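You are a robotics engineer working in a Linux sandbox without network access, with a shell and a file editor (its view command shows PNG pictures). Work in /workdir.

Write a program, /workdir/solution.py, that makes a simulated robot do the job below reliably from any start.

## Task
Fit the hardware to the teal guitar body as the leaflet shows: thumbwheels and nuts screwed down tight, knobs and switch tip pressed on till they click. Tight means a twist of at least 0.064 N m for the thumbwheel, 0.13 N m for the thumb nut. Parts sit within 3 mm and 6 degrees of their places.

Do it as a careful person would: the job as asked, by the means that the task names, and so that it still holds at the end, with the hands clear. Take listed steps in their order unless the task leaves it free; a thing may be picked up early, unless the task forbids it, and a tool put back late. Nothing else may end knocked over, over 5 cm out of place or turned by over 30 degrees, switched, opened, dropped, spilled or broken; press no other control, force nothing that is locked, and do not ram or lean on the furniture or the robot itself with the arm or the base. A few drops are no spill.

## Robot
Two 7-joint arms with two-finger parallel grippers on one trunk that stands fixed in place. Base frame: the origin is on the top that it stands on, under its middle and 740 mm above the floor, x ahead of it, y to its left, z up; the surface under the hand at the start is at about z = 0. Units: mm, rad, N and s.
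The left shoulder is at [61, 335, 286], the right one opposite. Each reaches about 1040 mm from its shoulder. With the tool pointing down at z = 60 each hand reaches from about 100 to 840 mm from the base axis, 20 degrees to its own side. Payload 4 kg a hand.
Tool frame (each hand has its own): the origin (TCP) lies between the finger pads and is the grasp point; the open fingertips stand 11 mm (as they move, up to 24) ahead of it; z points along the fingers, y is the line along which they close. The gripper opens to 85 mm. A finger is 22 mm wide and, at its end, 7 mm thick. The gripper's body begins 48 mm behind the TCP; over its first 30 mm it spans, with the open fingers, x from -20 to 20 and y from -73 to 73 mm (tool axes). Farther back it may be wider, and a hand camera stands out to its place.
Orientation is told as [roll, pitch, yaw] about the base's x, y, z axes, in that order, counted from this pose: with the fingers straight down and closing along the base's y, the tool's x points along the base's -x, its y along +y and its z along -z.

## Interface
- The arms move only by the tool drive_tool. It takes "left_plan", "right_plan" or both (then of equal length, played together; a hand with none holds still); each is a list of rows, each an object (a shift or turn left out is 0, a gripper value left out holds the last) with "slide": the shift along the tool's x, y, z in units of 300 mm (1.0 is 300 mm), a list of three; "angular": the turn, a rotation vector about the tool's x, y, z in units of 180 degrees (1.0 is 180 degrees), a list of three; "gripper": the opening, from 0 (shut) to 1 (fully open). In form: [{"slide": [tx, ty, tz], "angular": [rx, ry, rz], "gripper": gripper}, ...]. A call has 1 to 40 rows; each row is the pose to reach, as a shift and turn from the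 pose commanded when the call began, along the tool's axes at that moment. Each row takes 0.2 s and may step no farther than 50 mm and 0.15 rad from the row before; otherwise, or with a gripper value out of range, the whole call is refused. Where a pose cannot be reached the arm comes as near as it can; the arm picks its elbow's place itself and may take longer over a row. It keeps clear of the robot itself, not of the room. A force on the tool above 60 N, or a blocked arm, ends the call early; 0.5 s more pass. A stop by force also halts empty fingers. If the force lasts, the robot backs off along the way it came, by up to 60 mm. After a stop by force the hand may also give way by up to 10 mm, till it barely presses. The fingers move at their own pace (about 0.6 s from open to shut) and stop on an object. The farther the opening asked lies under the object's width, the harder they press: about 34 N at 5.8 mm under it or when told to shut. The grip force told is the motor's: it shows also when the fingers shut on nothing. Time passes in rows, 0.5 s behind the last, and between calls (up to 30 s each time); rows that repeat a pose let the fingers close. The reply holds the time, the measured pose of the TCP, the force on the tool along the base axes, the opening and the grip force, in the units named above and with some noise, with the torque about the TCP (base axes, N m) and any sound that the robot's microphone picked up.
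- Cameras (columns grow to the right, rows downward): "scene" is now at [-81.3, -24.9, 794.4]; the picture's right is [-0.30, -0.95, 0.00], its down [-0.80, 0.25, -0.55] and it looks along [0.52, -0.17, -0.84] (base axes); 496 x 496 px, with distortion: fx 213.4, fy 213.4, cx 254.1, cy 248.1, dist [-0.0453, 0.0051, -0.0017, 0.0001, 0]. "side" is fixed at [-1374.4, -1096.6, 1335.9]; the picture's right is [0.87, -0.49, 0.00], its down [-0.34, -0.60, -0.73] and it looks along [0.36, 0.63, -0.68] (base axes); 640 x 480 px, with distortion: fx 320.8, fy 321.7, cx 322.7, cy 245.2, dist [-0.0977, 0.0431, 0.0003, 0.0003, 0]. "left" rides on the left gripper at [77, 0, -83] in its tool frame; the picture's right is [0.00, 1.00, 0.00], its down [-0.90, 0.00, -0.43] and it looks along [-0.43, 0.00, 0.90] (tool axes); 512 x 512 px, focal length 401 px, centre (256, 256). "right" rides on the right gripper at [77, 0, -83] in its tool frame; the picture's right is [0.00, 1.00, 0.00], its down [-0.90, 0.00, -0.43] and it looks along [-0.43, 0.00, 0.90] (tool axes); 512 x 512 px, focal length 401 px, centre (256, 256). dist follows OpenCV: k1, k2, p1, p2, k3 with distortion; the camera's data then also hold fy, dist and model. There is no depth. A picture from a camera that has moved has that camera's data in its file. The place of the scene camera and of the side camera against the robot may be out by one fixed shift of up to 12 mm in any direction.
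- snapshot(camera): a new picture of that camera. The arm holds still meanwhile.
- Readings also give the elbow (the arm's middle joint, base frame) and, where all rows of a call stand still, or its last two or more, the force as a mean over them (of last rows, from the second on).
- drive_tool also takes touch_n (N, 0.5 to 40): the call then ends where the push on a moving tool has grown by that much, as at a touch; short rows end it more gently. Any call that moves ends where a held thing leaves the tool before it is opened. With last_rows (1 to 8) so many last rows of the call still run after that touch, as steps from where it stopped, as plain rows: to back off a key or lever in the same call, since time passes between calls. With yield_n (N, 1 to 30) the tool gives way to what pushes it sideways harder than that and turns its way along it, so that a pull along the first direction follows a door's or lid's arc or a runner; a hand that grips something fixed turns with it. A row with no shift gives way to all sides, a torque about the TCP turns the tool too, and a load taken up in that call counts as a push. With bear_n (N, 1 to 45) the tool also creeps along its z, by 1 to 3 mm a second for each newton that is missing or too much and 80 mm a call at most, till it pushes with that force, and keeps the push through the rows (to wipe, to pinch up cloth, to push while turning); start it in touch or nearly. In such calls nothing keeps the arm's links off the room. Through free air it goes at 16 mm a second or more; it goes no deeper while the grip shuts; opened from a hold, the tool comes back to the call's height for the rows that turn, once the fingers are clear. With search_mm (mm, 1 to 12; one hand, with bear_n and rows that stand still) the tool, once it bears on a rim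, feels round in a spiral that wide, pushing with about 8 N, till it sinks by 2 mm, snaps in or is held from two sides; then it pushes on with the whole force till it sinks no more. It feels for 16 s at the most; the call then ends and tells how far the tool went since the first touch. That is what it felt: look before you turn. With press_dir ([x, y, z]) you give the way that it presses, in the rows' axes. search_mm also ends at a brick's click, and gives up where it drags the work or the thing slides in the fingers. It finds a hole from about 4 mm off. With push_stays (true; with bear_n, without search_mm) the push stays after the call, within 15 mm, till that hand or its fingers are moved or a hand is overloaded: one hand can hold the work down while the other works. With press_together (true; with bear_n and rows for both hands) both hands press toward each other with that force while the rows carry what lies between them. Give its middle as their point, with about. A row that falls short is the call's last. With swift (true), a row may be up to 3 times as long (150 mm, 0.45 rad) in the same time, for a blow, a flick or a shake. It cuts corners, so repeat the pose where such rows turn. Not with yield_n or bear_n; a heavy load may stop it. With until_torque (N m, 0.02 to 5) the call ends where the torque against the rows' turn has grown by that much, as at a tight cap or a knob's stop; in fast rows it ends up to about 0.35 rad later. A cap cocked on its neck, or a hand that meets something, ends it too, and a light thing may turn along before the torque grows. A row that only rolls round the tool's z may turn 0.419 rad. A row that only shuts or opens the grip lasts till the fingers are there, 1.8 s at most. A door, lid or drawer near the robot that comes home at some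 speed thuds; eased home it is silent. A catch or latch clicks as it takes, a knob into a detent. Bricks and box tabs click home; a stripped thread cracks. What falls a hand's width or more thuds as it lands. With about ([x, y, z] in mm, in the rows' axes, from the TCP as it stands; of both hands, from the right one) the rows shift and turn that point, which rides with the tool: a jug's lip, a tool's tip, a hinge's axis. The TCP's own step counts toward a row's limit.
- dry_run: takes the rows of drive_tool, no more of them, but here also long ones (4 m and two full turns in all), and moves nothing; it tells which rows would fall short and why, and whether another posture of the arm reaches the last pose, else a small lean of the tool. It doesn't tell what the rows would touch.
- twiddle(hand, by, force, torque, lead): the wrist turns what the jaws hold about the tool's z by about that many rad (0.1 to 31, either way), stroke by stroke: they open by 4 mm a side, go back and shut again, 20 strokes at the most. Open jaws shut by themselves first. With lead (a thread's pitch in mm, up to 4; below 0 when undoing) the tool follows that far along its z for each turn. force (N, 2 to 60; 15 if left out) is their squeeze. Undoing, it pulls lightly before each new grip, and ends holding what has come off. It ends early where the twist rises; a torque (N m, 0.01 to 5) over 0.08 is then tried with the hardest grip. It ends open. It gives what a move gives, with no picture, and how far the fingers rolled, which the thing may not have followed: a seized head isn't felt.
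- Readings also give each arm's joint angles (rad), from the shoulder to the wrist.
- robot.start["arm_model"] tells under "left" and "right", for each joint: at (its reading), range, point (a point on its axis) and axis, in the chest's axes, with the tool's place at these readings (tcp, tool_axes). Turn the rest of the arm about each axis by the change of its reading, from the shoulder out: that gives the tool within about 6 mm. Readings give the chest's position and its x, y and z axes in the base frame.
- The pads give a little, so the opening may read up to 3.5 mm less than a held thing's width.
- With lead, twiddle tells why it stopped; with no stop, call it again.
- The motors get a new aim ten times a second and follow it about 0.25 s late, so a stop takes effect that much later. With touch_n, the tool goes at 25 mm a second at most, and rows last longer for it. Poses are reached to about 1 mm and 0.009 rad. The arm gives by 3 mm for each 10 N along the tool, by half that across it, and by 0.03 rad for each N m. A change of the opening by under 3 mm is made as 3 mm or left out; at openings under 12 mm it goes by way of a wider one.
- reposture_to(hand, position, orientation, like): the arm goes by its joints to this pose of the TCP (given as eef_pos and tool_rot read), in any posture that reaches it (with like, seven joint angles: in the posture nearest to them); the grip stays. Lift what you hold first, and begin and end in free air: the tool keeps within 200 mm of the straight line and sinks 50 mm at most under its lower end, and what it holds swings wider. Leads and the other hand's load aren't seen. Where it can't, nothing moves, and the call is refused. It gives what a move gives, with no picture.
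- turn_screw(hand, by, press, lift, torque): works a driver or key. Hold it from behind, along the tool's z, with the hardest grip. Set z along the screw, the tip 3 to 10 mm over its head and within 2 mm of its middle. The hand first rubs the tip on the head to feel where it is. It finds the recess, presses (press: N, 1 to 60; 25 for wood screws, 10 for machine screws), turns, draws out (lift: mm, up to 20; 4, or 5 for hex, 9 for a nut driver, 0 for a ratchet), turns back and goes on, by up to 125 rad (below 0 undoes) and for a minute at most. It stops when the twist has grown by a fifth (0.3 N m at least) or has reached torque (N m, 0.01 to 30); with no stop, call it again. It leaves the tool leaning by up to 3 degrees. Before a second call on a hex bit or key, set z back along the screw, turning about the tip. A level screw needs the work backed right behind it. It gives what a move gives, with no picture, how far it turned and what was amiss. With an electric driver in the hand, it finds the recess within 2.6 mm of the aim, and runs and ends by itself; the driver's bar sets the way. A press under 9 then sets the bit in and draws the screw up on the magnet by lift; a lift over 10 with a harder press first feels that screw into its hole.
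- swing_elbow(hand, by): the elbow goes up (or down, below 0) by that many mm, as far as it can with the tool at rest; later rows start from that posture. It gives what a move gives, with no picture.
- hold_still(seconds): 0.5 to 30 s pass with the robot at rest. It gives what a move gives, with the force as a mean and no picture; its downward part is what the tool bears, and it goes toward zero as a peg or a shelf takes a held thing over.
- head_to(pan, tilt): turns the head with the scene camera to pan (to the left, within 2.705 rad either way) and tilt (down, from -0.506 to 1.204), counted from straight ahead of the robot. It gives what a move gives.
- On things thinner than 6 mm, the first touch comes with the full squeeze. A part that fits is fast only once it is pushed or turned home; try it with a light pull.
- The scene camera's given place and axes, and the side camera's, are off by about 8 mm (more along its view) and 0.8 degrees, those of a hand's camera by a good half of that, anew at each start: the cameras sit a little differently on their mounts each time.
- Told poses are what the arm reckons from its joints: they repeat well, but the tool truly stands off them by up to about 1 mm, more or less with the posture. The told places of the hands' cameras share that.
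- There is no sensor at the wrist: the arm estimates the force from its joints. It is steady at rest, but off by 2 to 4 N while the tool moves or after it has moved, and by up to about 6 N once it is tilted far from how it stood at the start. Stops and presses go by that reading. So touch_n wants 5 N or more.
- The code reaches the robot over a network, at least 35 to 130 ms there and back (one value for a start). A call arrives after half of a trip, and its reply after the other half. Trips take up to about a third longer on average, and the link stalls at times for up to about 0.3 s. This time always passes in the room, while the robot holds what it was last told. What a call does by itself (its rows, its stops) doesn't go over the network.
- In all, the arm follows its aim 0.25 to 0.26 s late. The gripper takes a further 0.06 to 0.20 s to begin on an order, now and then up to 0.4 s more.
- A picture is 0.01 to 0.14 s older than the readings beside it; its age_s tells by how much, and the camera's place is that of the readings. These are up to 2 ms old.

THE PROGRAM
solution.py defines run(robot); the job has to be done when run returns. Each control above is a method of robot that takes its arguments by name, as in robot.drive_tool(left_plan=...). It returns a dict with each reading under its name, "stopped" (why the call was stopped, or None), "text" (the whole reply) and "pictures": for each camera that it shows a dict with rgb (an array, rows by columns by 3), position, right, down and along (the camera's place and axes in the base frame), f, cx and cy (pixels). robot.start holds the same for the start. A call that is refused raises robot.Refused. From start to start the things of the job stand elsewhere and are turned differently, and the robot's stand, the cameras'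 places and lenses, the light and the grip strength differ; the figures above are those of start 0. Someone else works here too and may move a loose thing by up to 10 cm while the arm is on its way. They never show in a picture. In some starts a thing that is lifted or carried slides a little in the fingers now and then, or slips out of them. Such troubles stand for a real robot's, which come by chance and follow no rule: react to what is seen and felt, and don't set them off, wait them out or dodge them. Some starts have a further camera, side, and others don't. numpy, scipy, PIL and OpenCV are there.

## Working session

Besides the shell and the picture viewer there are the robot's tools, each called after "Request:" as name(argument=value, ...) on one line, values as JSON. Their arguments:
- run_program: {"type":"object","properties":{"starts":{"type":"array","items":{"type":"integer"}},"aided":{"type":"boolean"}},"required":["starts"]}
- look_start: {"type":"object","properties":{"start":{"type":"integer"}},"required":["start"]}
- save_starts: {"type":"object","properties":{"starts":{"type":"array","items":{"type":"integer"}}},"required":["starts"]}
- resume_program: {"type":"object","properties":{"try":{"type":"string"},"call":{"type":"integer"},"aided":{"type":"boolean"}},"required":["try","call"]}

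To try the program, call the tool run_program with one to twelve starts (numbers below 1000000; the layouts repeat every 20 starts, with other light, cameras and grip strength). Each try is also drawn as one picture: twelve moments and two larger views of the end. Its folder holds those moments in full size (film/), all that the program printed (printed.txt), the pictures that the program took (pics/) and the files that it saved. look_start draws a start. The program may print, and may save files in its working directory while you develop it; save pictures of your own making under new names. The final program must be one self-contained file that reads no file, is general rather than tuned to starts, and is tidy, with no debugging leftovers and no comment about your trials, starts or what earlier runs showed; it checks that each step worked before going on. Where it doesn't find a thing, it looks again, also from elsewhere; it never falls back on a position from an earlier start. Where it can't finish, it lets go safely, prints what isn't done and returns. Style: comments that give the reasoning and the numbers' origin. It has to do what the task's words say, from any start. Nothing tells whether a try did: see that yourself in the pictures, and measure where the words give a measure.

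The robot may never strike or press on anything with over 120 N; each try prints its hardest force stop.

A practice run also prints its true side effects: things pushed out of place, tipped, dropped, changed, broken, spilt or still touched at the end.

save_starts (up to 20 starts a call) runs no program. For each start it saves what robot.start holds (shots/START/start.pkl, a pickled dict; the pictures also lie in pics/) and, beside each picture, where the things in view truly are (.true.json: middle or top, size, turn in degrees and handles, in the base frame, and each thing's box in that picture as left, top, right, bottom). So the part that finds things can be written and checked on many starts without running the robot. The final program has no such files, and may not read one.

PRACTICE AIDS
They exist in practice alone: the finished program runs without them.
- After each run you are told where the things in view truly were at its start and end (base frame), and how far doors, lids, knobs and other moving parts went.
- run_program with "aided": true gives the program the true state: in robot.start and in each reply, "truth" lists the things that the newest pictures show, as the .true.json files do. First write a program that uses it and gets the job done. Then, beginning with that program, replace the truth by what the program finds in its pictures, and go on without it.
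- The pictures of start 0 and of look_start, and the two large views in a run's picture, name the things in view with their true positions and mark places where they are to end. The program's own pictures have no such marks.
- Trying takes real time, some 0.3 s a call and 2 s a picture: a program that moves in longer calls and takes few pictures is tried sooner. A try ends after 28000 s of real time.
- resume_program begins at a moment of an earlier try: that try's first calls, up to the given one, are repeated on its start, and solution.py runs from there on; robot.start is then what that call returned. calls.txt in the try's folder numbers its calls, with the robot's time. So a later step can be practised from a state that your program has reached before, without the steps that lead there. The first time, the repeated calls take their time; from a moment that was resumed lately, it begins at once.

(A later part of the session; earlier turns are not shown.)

```bash
cd /workdir; cat src/i_grips*
```

```text
# ---------------------------------------------------------------- grips

SPARE = 10.0    # how much wider than a part the fingers open for it
QUARTER = math.pi / 2

# Where the fingers may close on a part, in its frame: the camera's heading, the width between the pads,
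# the place between them, and how far above its underside the fingertips end. The cost ranks the choices.
Hold = collections.namedtuple('Hold', 'cost heading width x y low')
Grip = collections.namedtuple('Grip', 'cost width tool')


def holds(kind):
    if kind in (BRIDGE, TAILPIECE):
        return [Hold(abs(y) / 25, QUARTER, 2 * kind.half[0], 0, y, kind.low) for y in (0, -18, 18, -33, 33)]
    if kind in PICKUPS:
        return [Hold(0, QUARTER, 38, 0, 0, kind.low), Hold(0.2, 0, 70, 0, 0, kind.low)]
    if kind is RING:
        # Beside the bridge there is no room for a finger, so a ring may also go by its 10 mm end wall,
        # with the inner finger above the pickup.
        return ([Hold(abs(y) / 25, QUARTER, 48, 0, y, kind.low) for y in (0, -20, 20)]
                + [Hold(0.6 + abs(x) / 10, 0, 10.2, x, y, 4.5) for x in (0, -9, 9) for y in (-40.9, 40.9)]
                + [Hold(2, QUARTER, 4.3, x, y, 4.5) for x in (-21.9, 21.9) for y in (-20, 20)])
    if kind is GUARD:
        # One pad lies flat on its straight edge, 22 mm from its origin.
        return [Hold(abs(x) / 25, heading, width, x, 22 - width / 2, kind.low)
                for heading in (0, math.pi) for x, width in ((0, 45.4), (-30, 42.8), (25, 47))]
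    # Next to a wall a round part is taken nearer to the pads' edge.
    return [Hold(abs(x) / 2, 0, 2 * kind.outline[0, 0], x, 0, kind.low) for x in (0, -5, 5)]


def end_holds(part):
    """Holds near one end of a long part, which leave the other end to the other hand."""
    kind = part.kind
    if kind is GUARD:
        return [hold._replace(y=-hold.y if part.inverted else hold.y) for hold in holds(kind) if hold.x]
    return [Hold(0, heading, kind.height if part.lies else 2 * kind.half[0], 0, y, min(kind.low, 4))
            for heading in (-QUARTER, QUARTER) for y in (-23, 23)]


def lying_holds(kind):
    """Holds across and along a round part that lies on its side."""
    return [Hold(0, k * QUARTER, width, 0, 0, max(1.3, kind.radius - 8))
            for k, width in enumerate([2 * kind.outline[0, 0], kind.height] * 2)]


def tool_for(hold, lean, corner):
    """The tool's pose with the pads' lowest corner at the hold's height, this far along the heading."""
    axes = tool_axes(hold.heading, lean)
    lowest = turn_z(hold.heading)[:, 0] * corner + [hold.x, hold.y, hold.low]
    return Pose(lowest - axes @ [-math.copysign(PAD_HALF, lean), 0, tip_reach(hold.width)], axes)


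def levelled(tool, width):
    """The tool turned about its fingertips till both are as low as the lower one was."""
    tips, closing = Pose(UP * tip_reach(width)), tool.R[:, 1]
    axes = turn(math.asin(closing[2]) * unit(np.cross(UP, closing))) @ tool.R
    return Pose((tool @ tips).p - UP * width / 2 * abs(closing[2]), axes) @ tips.inverse()


def gripped(tool, part):
    """The part's pose in the tool's frame once the pads have set it square between them."""
    held = tool.inverse() @ part.pose
    closing = held.R[1]
    square = unit(closing * ([0, 0, 1] if abs(closing[2]) > 0.7 else [1, 1, 0]))
    middle = Pose(UP * part.kind.height / 2)
    return held @ middle @ Pose(R=turn(np.cross(square, closing))) @ middle.inverse()


def grips(part, by_an_end=False):
    """The ways to grip a part, in its level frame, the best first."""
    kind, found = part.kind, []
    rolls = part.lies and not kind.period
    # The fingertips reach 3 mm down a flat-sided part, or half way; at a lying round one 2 mm past its axis.
    highest = kind.radius - 2 if rolls else max(part.posture.height - 3, part.posture.height / 2)
    choices = lying_holds(kind) if rolls else end_holds(part) if by_an_end else holds(kind)
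    # Raised by 2.2 mm the fingertips clear the mat's edge beside a part on the bare table.
    # They reach past a thin part's underside only while it lies on its rest.
    rises = (0, 1.3, 1.1 - kind.low) if kind.rest else (0, 2.2, 4)
    for hold, rise in itertools.product(choices, rises):
        hold = hold._replace(cost=hold.cost + rise / 4, low=hold.low + rise)
        if hold.low > highest:
            continue
        for lean in (0, 0.15, -0.15, 0.3, -0.3, 0.45, -0.45, 0.6, -0.6, 0.75, 0.9):
            # A leaning pad reaches deepest at its corner. That is brought near the middle, where the pad's
            # edge is then at most 1.8 mm higher.
            corner = -math.copysign(min(6, 1.8 / math.tan(abs(lean))) if lean else PAD_HALF, lean)
            found.append(Grip(hold.cost + 0.3 * bool(lean) + 2.5 * abs(lean), hold.width, tool_for(hold, lean, corner)))
        if rolls and hold.heading == math.pi:
            # Taken at 62 degrees towards its hole, it stands on the hole when the hand leans 28 degrees
            # the other way. The pads cover 6.5 mm of its length and stay clear of the table both times.
            for lean in (1.08, 0.96, 0.84):
                corner = 6.5 - kind.height / 2 - (kind.radius - hold.low) / math.tan(lean)
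                found.append(Grip(hold.cost + 0.5 + 3 * (1.08 - lean), hold.width, tool_for(hold, lean, corner)))
    return sorted(found, key=lambda grip: grip.cost)
```

```bash
cd /workdir; cat src/j_bench*
```

```text
# ---------------------------------------------------------------- getting about over the bench

HIGH = 305.0    # with the TCP this high the fingers pass over everything on the bench
# Places on the table to look at, in the body's frame: parts lie up to 520 mm along and 310 mm across from it.
SURVEY = [(-520, -90), (-520, 90), (-370, 230), (-370, 0), (-370, -230), (-170, -230), (-170, 0), (-170, 230),
          (40, -230), (260, -230), (260, 0), (260, 230), (440, 230), (440, 0), (440, -230)]
# Views for calibrating a camera: the wrist's roll, the lean, the distance, and the place on the body.
# Different rolls tell the camera's shift from the body's, different leans its tilt from its shift.
CALIBRATION = [(-1.9, 0, 200, 60, 25), (-1.3, 0.5, 230, 90, -25), (-0.6, -0.2, 180, 40, 0), (0, 0.5, 190, 30, 30),
               (0, 0.1, 160, 70, -30), (0.6, -0.2, 240, 60, 0), (1.3, 0.5, 200, 40, -25), (1.9, 0, 190, 80, 25)]

Choice = collections.namedtuple('Choice', 'cost pose')
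Move = collections.namedtuple('Move', 'cost arm part width pick target')
EASY = 2.2      # the cost up to which no better move is looked for
NO_CHOICE = Choice(math.inf, None)
cost_of = operator.attrgetter('cost')


def aimed(spot, heading, lean, distance=None):
    """The tool pose from which the hand's camera looks at spot; with no distance, from HIGH."""
    axes = tool_axes(heading, lean)
    along, offset = axes @ HAND_CAMERA.R[:, 2], axes @ HAND_CAMERA.p
    return Pose(spot - (distance or (spot[2] - offset[2] - HIGH) / along[2]) * along - offset, axes)


class Bench:
    """What is known of the bench, and how the arms get about over it."""

    def __init__(self, robot):
        self.robot = robot
        self.arms = [Arm(robot, 'left'), Arm(robot, 'right')]
        self.body = None
        self.room = None
        self.parts = []
        self.plank = []         # the rest on which the pickguard and the switch ring are kept
        self.overviews = []
        self.first_views = []   # the survey's pictures,
        self.origins = []       # and the parts as they stood in them
        self.phantoms = []      # what looked like a part from afar but not from near, once for each time
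        self.failures = []      # (arm, tool pose) for each that did not work out

    # ---- obstacles

    def things(self, but=None):
        """All that has a known shape, as prisms."""
        loads = [arm.load for arm in self.arms]
        shapes = [(OUTLINE, 0, 0)] + FITTINGS
        return ([Prism(self.body.apply(lifted(polygon, 0)), self.body.p[2] + top, 0.7) for polygon, _, top in shapes]
                + self.plank + [part.prism() for part in self.parts if part is not but and part not in loads])

    def obstacles(self, but=None):
        everywhere = box(4000, 4000)
        if self.room is not None:
            return ROBOT_FEET + MAST + self.things(but) + [self.room, Prism(everywhere, 0), Prism(self.room.mat, MAT_TOP, 8)]
        # Before the survey all is taken as filled up to the leaflet's height, and the wall as close behind it.
        wall = [] if self.body is None else [Prism(box(2000, 4000, self.body.p[0] + 1350), 2000)]
        return ROBOT_FEET + MAST + wall + [Prism(everywhere, 270)]

    def other(self, arm):
        return self.arms[arm is self.arms[0]]

    def idle_arm(self, arm):
        """The other arm as it will stand while this one works."""
        other = self.other(arm)
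        return other.rods(other.parking(), other.elbow_for(other.parking())[1])

    @staticmethod
    def clearance(arm, poses, hand, obstacles, margin=0.0, rises=(0,)):
        """For each pose, the least gap to the obstacles at any of these rises above it."""
        centres, radii = arm.balls(poses, hand)
        centres = centres + np.reshape(rises, (-1, 1, 1, 1)) * UP
        return np.min([obstacle.gaps(centres, radii + margin).min((0, 2)) for obstacle in obstacles], 0)

    def bad_luck(self, arm, pose):
        """What has failed once is tried in another way if there is one."""
        return sum(1.5 for failed, failure in self.failures
                   if failed is arm and math.dist(failure.p[:2], pose.p[:2]) < 15 and failure.gap(pose)[1] < 0.35)

    def ranked(self, arm, choices, hand, obstacles, margin=0.0, rises=(0,)):
        """The choices of pose that are in reach and free, with the cost of their strain and lack of room added."""
        choices = [Choice(cost + max(arm.strain(pose), arm.strain(pose.shifted(min(rises[-1], 50) * UP))), pose)
                   for cost, pose in choices]
        choices = [choice for choice in choices if choice.cost < math.inf]
        if not choices:
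            return []
        gaps, own_gaps = (self.clearance(arm, [pose for _, pose in choices], hand, group, margin, rises)
                          for group in (obstacles, self.idle_arm(arm) + COLUMNS + MAST))
        # The robot keeps up to 26 mm more from itself than these balls and rods do.
        crowding = 2 * np.maximum(0, 1 - gaps / AMPLE) ** 2 + 4 * np.maximum(0, 1 - own_gaps / 30) ** 2
        return sorted((Choice(cost + more + self.bad_luck(arm, pose), pose) for (cost, pose), more, gap
                       in zip(choices, crowding, np.minimum(gaps, own_gaps)) if gap > 0), key=cost_of)

    # ---- travel

    def go(self, arm, goal, but=None):
        """Take the arm to goal by a free way, with the other arm parked."""
        self.park(self.other(arm))
        self.travel(arm, goal, but)

    def park(self, arm):
        for azimuth in (1.2, 1.0, 1.4):
            if not arm.parked:
                with contextlib.suppress(OutOfReach):
                    self.travel(arm, arm.parking(azimuth))
                    arm.parked = True

    def travel(self, arm, goal, but=None):
        arm.raise_elbow()
        other = self.other(arm)
        with self.attempt(arm, goal):
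            rows = self.way(arm, goal, other.rods(other.pose, other.read('elbow')) + self.obstacles(but))
            if rows is None:
                raise OutOfReach(f'the {arm.name} arm has no free way to {goal.p.round()}')
            arm.parked = False
            stopped = arm.drive(rows[1:])
            if stopped:
                raise Trouble(f'the {arm.name} arm was stopped on its way: {stopped}')

    @contextlib.contextmanager
    def attempt(self, arm, pose):
        """Trouble in this block counts against the pose, unless it is that a part has slipped."""
        try:
            yield
        except Trouble:
            self.failures += [(arm, pose)] * (not arm.lost_load)
            raise

    def way(self, arm, goal, obstacles):
        """Rows from the arm's aim to goal that are free and that the robot accepts, or None.

        Close to the robot the way up may be barred, so there are stops to go by: a step forward from
        either end, and low over the body, from where ways lead under the other arm and past the mast."""
        hand, begun = arm.hand(), [[arm.aim]]

        def onward(rows, stop):
            legs = itertools.islice(self.legs(arm, rows[-1], stop, hand, obstacles), 6)
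            return first(rows + leg for leg in legs if arm.can_follow(rows + leg))

        def before(pose):
            return [pose.shifted(120 * turn_z(angle)[:, 0]) for angle in (0, -0.8, 0.8)]

        rows = onward(begun[0], goal)
        if rows or self.room is None:
            return rows
        middles = [Pose(self.body.p + UP * 85, tool_axes(heading)) for heading in np.arange(8) * math.pi / 4]
        for stops in (before(arm.aim), middles, before(goal)):
            starts = begun[::-1]
            for _, stop in self.ranked(arm, [Choice(0, stop) for stop in stops], hand, obstacles, 7)[:2]:
                with contextlib.suppress(OutOfReach):
                    there = first(onward(start, stop) for start in starts)
                    rows = there and onward(there, goal)
                    log('   by way of', stop.p, bool(there), bool(rows))  # DEV
                    if rows:
                        return rows
                    begun += [there] if there else []
        return None

    @staticmethod
    def legs(arm, start, goal, hand, obstacles):
        """Rows that go up, across and down: the lowest first, but last those that pass nearer than 7 mm."""
        def gaps(poses, margin):
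            centres, radii = arm.balls(poses, hand)
            return (obstacle.gaps(centres, radii + margin).min() for obstacle in obstacles)

        # To each thing the way may come as near as its ends are.
        least = {margin: np.minimum(0, np.subtract(list(gaps([start, goal], margin)), 0.5)) for margin in (0, 3)}
        least[7] = np.zeros(len(obstacles))

        def free(poses, margin):
            return all(gap > limit for gap, limit in zip(gaps(poses, margin), least[margin]))

        top, narrow = max(start.p[2], goal.p[2]), []
        for height in [top] + [z for z in (top + 35, 130, 210, 310, 380) if z > top + 20]:
            leave, arrive = arm.raised(start, height), arm.raised(goal, height)
            up, down = straight(start, leave), straight(arrive, goal)
            if not free(up + down, 0):
                continue
            distance, angle = leave.gap(arrive)
            for across in arm.crossings(leave, arrive, height):
                if distance < 2 and angle < 0.02 and len(across) == 2 or free(across, 7):
                    yield paced(up) + paced(across) + paced(down)
                else:
                    narrow.append((up, across, down))
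        yield from (paced(up) + paced(across) + paced(down) for up, across, down in narrow if free(across, 3))

    # ---- looking round

    def look_from(self, arm, choices):
        """A picture from the best of these poses that the arm gets to, in a list; none if there is no such pose."""
        for _, pose in self.ranked(arm, choices, arm.hand(), self.obstacles(), 9)[:3]:
            with contextlib.suppress(OutOfReach):
                self.go(arm, pose)
                if arm.load is None and arm.width < FULL_OPEN - 3 and pose.p[2] > HIGH - 1:
                    arm.grip(FULL_OPEN)
                return [arm.look()]
        log('   no view')  # DEV
        return []

    def overview(self, arm, spot):
        """Look at a place from high up, as straight down as the arm allows."""
        roll = arm.polar(arm.aim)[5]
        poses = [(lean, aimed(spot, heading, lean)) for heading in np.arange(16) * math.pi / 8
                 for lean in (-0.3, -0.15, 0, 0.2, 0.45, 0.65, 0.85)]
        return self.look_from(arm, [Choice(2 * abs(lean - CAMERA_TILT) + 0.2 * abs(arm.polar(pose)[5] - roll), pose)
                                    for lean, pose in poses])

    def nearer_arm(self, spot):
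        return min(self.arms, key=lambda arm: np.linalg.norm(spot - arm.shoulder))

    def survey_spots(self):
        return [self.body.apply([u, v, -BODY_TOP]) for u, v in SURVEY]

    def find_body(self):
        """Find the body with the head's camera; failing that, with the arms out of the way and the head turned."""
        grid, yaws = Grid((0, -800), (800, 800), 5), np.radians(np.arange(-180, 180, 4))
        score, body = spot_body(View(self.robot.start['pictures']['scene']), grid, yaws)
        for pan in (0, -0.6, 0.6):
            if score > 0.6:
                break
            for arm in self.arms:
                self.park(arm)
            self.robot.head_to(pan=pan, tilt=1.0)
            picture = self.robot.snapshot(camera='scene')['pictures']['scene']
            score, body = max((score, body), spot_body(View(picture), grid, yaws), key=lambda match: match[0])
        if score < 0.4:
            raise Trouble('the teal body is not in view')
        self.body = body

    def refind_body(self, arm):
        """Look at the whole body from above, in case it has been moved. Returns the pictures."""
        views = self.overview(arm, self.body.p)
        for view in views:
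            score, body = respot_body(view, self.body, 130)
            log('body from above', score, body.p, body.yaw)  # DEV
            if score > 0.45:
                self.set_body(body)
        return views

    def set_body(self, body):
        self.body = body
        for part in self.parts:
            if part.seat is not None:
                part.pose = body @ part.seat

    def calibrate(self, arm):
        for _ in range(3):
            views = []
            for roll, best_lean, distance, u, v in CALIBRATION:
                poses = [(lean, aimed(self.body.apply([u, v, 0]), heading, lean, distance))
                         for heading in np.arange(24) * math.pi / 12 for lean in (-0.2, 0, 0.25, 0.5)]
                views += self.look_from(arm, [Choice(2 * abs(arm.polar(pose)[5] - roll) + 2 * abs(lean - best_lean), pose)
                                              for lean, pose in poses])
            if len(views) > 3:
                mount, body, share = calibrate(views, self.body)
                log('calibrated', arm.name, mount[:3], np.degrees(mount[3:]), body.p, np.degrees(body.yaw), share, len(views))  # DEV
                if share > 0.75:
                    arm.mount = mount
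                    self.set_body(body)
                    return
            self.refind_body(arm)
        raise Trouble(f'the {arm.name} camera does not show the recesses of the body where they should be')

    def survey(self):
        """Map the bench from high up, calibrate both hand cameras on the body, and find the parts."""
        self.find_body()
        seen = {}
        for arm in self.arms:
            seen[arm] = self.refind_body(arm)
            spots = [spot for spot in self.survey_spots() if self.nearer_arm(spot) is arm]
            for spot in spots[::-arm.side]:
                seen[arm] += self.overview(arm, spot)
            arm.grey = mat_colour(seen[arm], self.body)
            for view in seen[arm]:
                view.grey = arm.grey
            self.overviews += seen[arm]
        self.map_room()
        for arm in self.arms[::-1]:
            self.calibrate(arm)
            for view in seen[arm]:
                view.remount(arm.mount)
        postures = [(kind.standing, 1 + kind.rest) for kind in LEAFLET_ORDER] + [(TIP.lying, 1)]
        self.adopt(search(self.overviews, postures, self.room, False), 0.42)
        self.first_views, self.origins = list(self.overviews), [part.prism() for part in self.parts]
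        self.room = None
        self.map_room()
        log_state(self)  # DEV

    def map_room(self):
        prisms = self.origins + self.plank + [part.prism() for part in self.parts]
        self.room = Room(self.overviews, self.body, prisms, self.room)

    def look_round(self, part):
        """Room that no camera has looked through counts as filled, so more pictures may open a way to a part."""
        for by in ((0, 0, 0), (50, 0, 0), (0, 50, 0), (-50, 0, 0), (0, -50, 0)):
            self.overviews += self.overview(self.nearer_arm(part.middle), part.middle + by)
        self.map_room()

    def free_seats(self, kind):
        return [seat for seat in kind.seats if not any(part.home is seat for part in self.parts)]

    def could_be(self, part):
        """Whether a part seen here is still missing, is on the table or the body, and is not where another is."""
        kind, middle = part.kind, part.middle
        # The table begins under the robot.
        on_table = -30 < middle[0] < self.room.wall and abs(self.body.local(middle)[0]) < BENCH_HALF
        # It is high up over the body and low away from it; at the body's side it may lean on that.
        apart = self.things()[0].gaps(middle[None] * [1, 1, 0], 1.0)[0]
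        borne = middle[2] > 30 if apart < 0 else middle[2] < 30 or apart < kind.radius and middle[2] < 55
        # Parts are laid out apart; later they may have fallen across each other, or onto their seat.
        core = middle + 0.8 * (part.pose.apply(kind.corners) - middle)
        taken = any(math.dist(other.middle[:2], middle[:2]) < 3 + other.kind.half[0] / 2 if self.origins else
                    other.prism().gaps(np.vstack([core, middle]) * [1, 1, 0], 0.01).min() < 0 for other in self.parts)
        on_seat = any(np.linalg.norm((self.body.local(middle) - seat.p)[:2]) < 7 for seat in self.free_seats(kind))
        return (on_table and borne and (on_seat or not taken) and self.doubts(part) < 2
                and len(kind.seats) > sum(other.kind is kind for other in self.parts))

    def adopt(self, found, least):
        """Take over the best of these (score, part). Returns whether there was any."""
        count = len(self.parts)
        for score, part in sorted(found, key=lambda item: -item[0]):
            if score > least and self.could_be(part):
                self.ground(part)
                self.parts.append(part)
                log('found', part.kind.name, part.middle, round(part.frame.yaw, 2), 'lies' * int(part.lies), 'inverted' * int(part.inverted), score)  # DEV
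        kept = [part.pose.apply(lifted(box(100, 24) if part.kind is GUARD else circle(24), 0))
                for part in self.parts if part.kind.rest and 8 < part.frame.p[2] < 20]
        if kept and any(part.kind.rest for part in self.parts[count:]):
            self.plank = [Prism(hull(np.vstack(kept)), self.room.floor(kept[0].mean(0)) + GUARD.rest, 0.5)]
        return len(self.parts) > count

    def likelihood(self, part, views):
        """0 to 1. A part looks right from all sides, is hardly inside other things, and is new since the survey."""
        posture, edges, views = part.posture, part.posture.edges.moved(part.frame), part.showing(views)
        if not views:
            return 0.0
        frame, match = locate(views, part.kind.edges.moved(posture.offset), part.frame,
                              [1, 1, 0.5, 0, 0, 0.05 * bool(posture.period)])
        part.pose = frame @ posture.offset
        # It may be hidden or in the glare in some of the pictures.
        score = np.quantile(match * [paint_fits(view, posture, frame) for view in views], 0.6)
        crowded = min(thing.gaps(part.middle[None], 0.0)[0] for thing in ROBOT_FEET + [self.room]) < 0
        if self.displaced(part):
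            shifts = np.array(list(itertools.product(span(3, 1.5), span(3, 1.5), [0])))
            before = max(agreement(view, edges, shifts).max() for view in self.first_views) / len(edges.points)
            # Mere grain agrees by up to 0.3. Something is left of the score, as the survey may have missed it.
            score *= 1 - np.clip(before - 0.3, 0, 0.45)
        return score * (0.6 if crowded else 1) * (0.8 if len(views) < 2 else 1)

    def displaced(self, part):
        return all(math.dist(origin.middle, part.middle[:2]) > 10 for origin in self.origins)

    def doubts(self, part):
        """How often this part has been looked for in vain at its place."""
        return sum(other.kind is part.kind and np.linalg.norm(other.middle - part.middle) < 10 for other in self.phantoms)

    def ground(self, part):
        """Planning goes by the floors' true heights, so the few mm that pictures are off are taken out."""
        floor, foot = self.room.floor(part.middle), part.frame.p[2]
        for level in (floor, floor + part.kind.rest, self.body.p[2]):
            if abs(level - foot) < 4 and not part.leans:
                part.pose = part.pose.shifted(UP * (level - foot))
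                break

    def seek(self, kind, near=None):
        """Look for a missing part round the place where it last was, and then all over the bench."""
        postures = [(posture, floor) for posture in kind.postures for floor in (1, self.body.p[2])]
        postures += [(kind.standing, 1 + kind.rest)] * bool(kind.rest)
        spots = sorted(self.survey_spots() + [self.body.p], key=lambda spot: self.nearer_arm(spot).parked)
        rounds = [spots[k:k + 4] for k in range(0, len(spots), 4)]
        if near is not None:
            rounds[:0] = near + [(0, 0, 0), (40, 40, 0)], near + [(110, 0, 0), (0, 130, 0), (-110, 0, 0), (0, -130, 0)]
        views, guesses = [], [Part(kind, self.body @ seat) for seat in self.free_seats(kind)]
        for places in rounds:
            new = [view for spot in places for view in self.overview(self.nearer_arm(spot), spot * [1, 1, 0])]
            views += new
            guesses += [part for _, part in search(new, postures, self.room, True) if self.could_be(part)][:10]
            found = sorted(((self.likelihood(part, views), part) for part in guesses), key=lambda item: -item[0])
            # It may also lean or lie on something. Any shape fits better with so much freedom, hence the 0.1.
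            leaning = [part.tilted(part.showing(views)) for _, part in found[:6] if len(part.showing(views)) > 1]
            found += [(self.likelihood(part, views) - 0.1, part) for part in leaning]
            log('seek', kind.name, [(round(float(s), 2), *p.middle.round().tolist(), round(np.degrees(arccos(p.pose.R[2, 2])))) for s, p in sorted(found, key=lambda i: -i[0])[:3]])  # DEV
            # Parts come to 0.65 and more, look-alikes to under 0.5; a doubtful one is tried only in the end.
            if self.adopt(found, 0.33 if places is rounds[-1] else 0.55):
                return
        self.phantoms.clear()
        raise Trouble(f'no {kind.name} is to be seen on the bench')

    # ---- choosing grips

    def easiest(self, arm, poses, hand, obstacles, margin=0.0):
        """Of these tool poses, the one that is best reached straight from above."""
        choices = [Choice(0, pose) for pose in poses]
        return first(self.ranked(arm, choices, hand, obstacles, margin, (0, 15, 40, 75))) or NO_CHOICE

    def handiest(self, poses, hand, obstacles):
        """The arm that gets best to one of these poses, and that pose. Changing arms takes time."""
        choices = {arm: self.easiest(arm, poses, hand, obstacles) for arm in self.arms}
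        arm = min(choices, key=lambda arm: choices[arm].cost + 0.3 * arm.parked)
        if choices[arm].pose is None:
            raise OutOfReach(f'neither hand gets to {poses[0].p.round()}')
        return arm, choices[arm].pose

    @staticmethod
    def releases(kind, held, target):
        """The tool poses that put a part held like this at target, with the hand on top and the fingers level."""
        _, across, along = (target.R[2] @ kind.turns @ held.R.T).T
        return [target @ Pose(R=axes) @ held.inverse() for axes in kind.turns[(abs(across) < 0.15) & (along < -0.44)]]

    def placing(self, arm, kind, held, width, target, obstacles, margin=0.0):
        """The tool pose at which to let go. It may be a little high where the fingers have no room."""
        # On the body a part has to be 2.5 mm into its guide before it is let go.
        guided = max(0, kind.entry - self.body.local(target.p)[2] - 2.5)
        best, poses = NO_CHOICE, self.releases(kind, held, target)
        for drop in (0, 2.2, 3.45, 5.4, 7.3, 10):
            if drop <= guided and 0.15 * drop < best.cost:
                cost, pose = self.easiest(arm, [pose.shifted(drop * UP) for pose in poses],
                                          hand_balls(width, SPARE), obstacles, margin)
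                best = min(best, Choice(cost + 0.15 * drop, pose), key=cost_of)
        return best

    def moves(self, part, targets, but=None):
        """For each of the targets that the part can be taken to in one grip, the easiest way to do so."""
        obstacles, options, frame = self.obstacles(but or part), grips(part, part.overturned), part.frame
        turns = [frame] if part.lies else [frame @ alike for alike in part.kind.alike]
        nominal = [(frame @ grip.tool).inverse() @ part.pose for grip in options]

        @functools.cache
        def picking(k, arm):
            poses = [turned @ options[k].tool for turned in turns]
            poses += [levelled(pose, options[k].width) for pose in poses * part.leans]
            return self.easiest(arm, poses, hand_balls(options[k].width, SPARE), obstacles)

        for target in targets:
            best = Move(math.inf, None, part, 0, None, target)
            for (k, grip), arm in itertools.product(enumerate(options), self.arms):
                cost = grip.cost + 0.3 * arm.parked
                # A hand that leans by more than 0.6 rad is good enough for the table only.
                fit = target.p[2] < BODY_TOP / 2 or grip.tool.R[2, 2] < -0.8 or part.overturned
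                if (fit and cost < best.cost and self.releases(part.kind, nominal[k], target)
                        and cost + picking(k, arm).cost < best.cost):
                    picking_cost, pick = picking(k, arm)
                    # The true grip will be up to half a mm off the planned one.
                    cost += picking_cost + self.placing(arm, part.kind, gripped(pick, part), grip.width, target,
                                                        obstacles, 0.5).cost
                    if cost < best.cost:
                        best = Move(cost, arm, part, grip.width, pick, target)
            if best.arm:
                yield best

    def free_spots(self, part, near):
        """Level, roomy places on the table for this part, the handiest first and 60 mm apart."""
        room, radius = self.room, part.kind.radius
        points = room.grid.at(0)[::2, ::2][room.flat[::2, ::2] > radius + 8]
        gaps = [thing.gaps(points, radius + 20) for thing in self.things(part) + ROBOT_FEET + [room]]
        # To take it up again a hand needs room higher up too, and is at ease 300 to 540 mm from its shoulder.
        gaps = np.min(gaps + [room.gaps(points + 110 * UP, 65)], 0)
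        reach = np.min([abs(np.linalg.norm((points - arm.shoulder)[:, :2], axis=1) - 420) for arm in self.arms], 0)
        costs = np.linalg.norm((points - near)[:, :2], axis=1) - 6 * np.minimum(gaps, 30) + 3 * np.maximum(reach, 120)
        spots = []
        for k in np.argsort(costs):
            if gaps[k] > 0 and len(spots) < 20 and all(math.dist(points[k], spot) > 60 for spot in spots):
                spots.append(points[k] + UP * room.floor(points[k]))
        return spots

    def by_the_table(self, part, target, layings):
        """The best move to one of these poses on the table, rated by the harder of it and the move after it."""
        best, found = None, 0
        for move in self.moves(part, layings):
            laid = Part(part.kind, move.target)
            if best is None or move.cost < best.cost:
                after = target if laid.stands else laid.pose if laid.overturned else laid.frame
                for onward in self.moves(laid, [after], part):
                    move = move._replace(cost=max(move.cost, onward.cost))
                    best, found = min(best or move, move, key=cost_of), found + 1
            # The more have been tried, the less is to be hoped for from the rest.
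            if best and best.cost < EASY + 0.3 * max(0, found - 4):
                break
        return best

    def next_move(self, part, seat):
        """Straight to its seat if one grip does it with ease; else by way of the table if that is easier.

        A part that leans settles anyhow as the fingers shut, so it is always laid flat first."""
        kind, target = part.kind, self.body @ seat
        if part.overturned and not part.leans:
            return first(self.moves(part, [part.pose]))
        best = first(self.moves(part, [target] * (part.stands and not part.leans)))
        spots = self.free_spots(part, (part.middle + target.p) / 2)
        yaws = np.arange(8) * math.pi / 4
        stages = [[upright(spot, yaw) for spot in spots for yaw in yaws if yaw < (kind.period or 0.1)]]
        if not part.stands:
            # What cannot be stood up in one grip is first laid down with its hole where a hand can lean towards.
            own = part.frame.inverse() @ part.pose if part.lies or kind.period else kind.lying.offset
            stages.append([upright(spot, yaw) @ own for spot in spots for yaw in yaws])
        for extra, layings in enumerate(stages, 1):
            if best is None or best.cost > EASY + extra:
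                move = self.by_the_table(part, target, layings)
                if move and (best is None or move.cost + extra < best.cost):
                    best = move._replace(cost=move.cost + extra)
        return best
```

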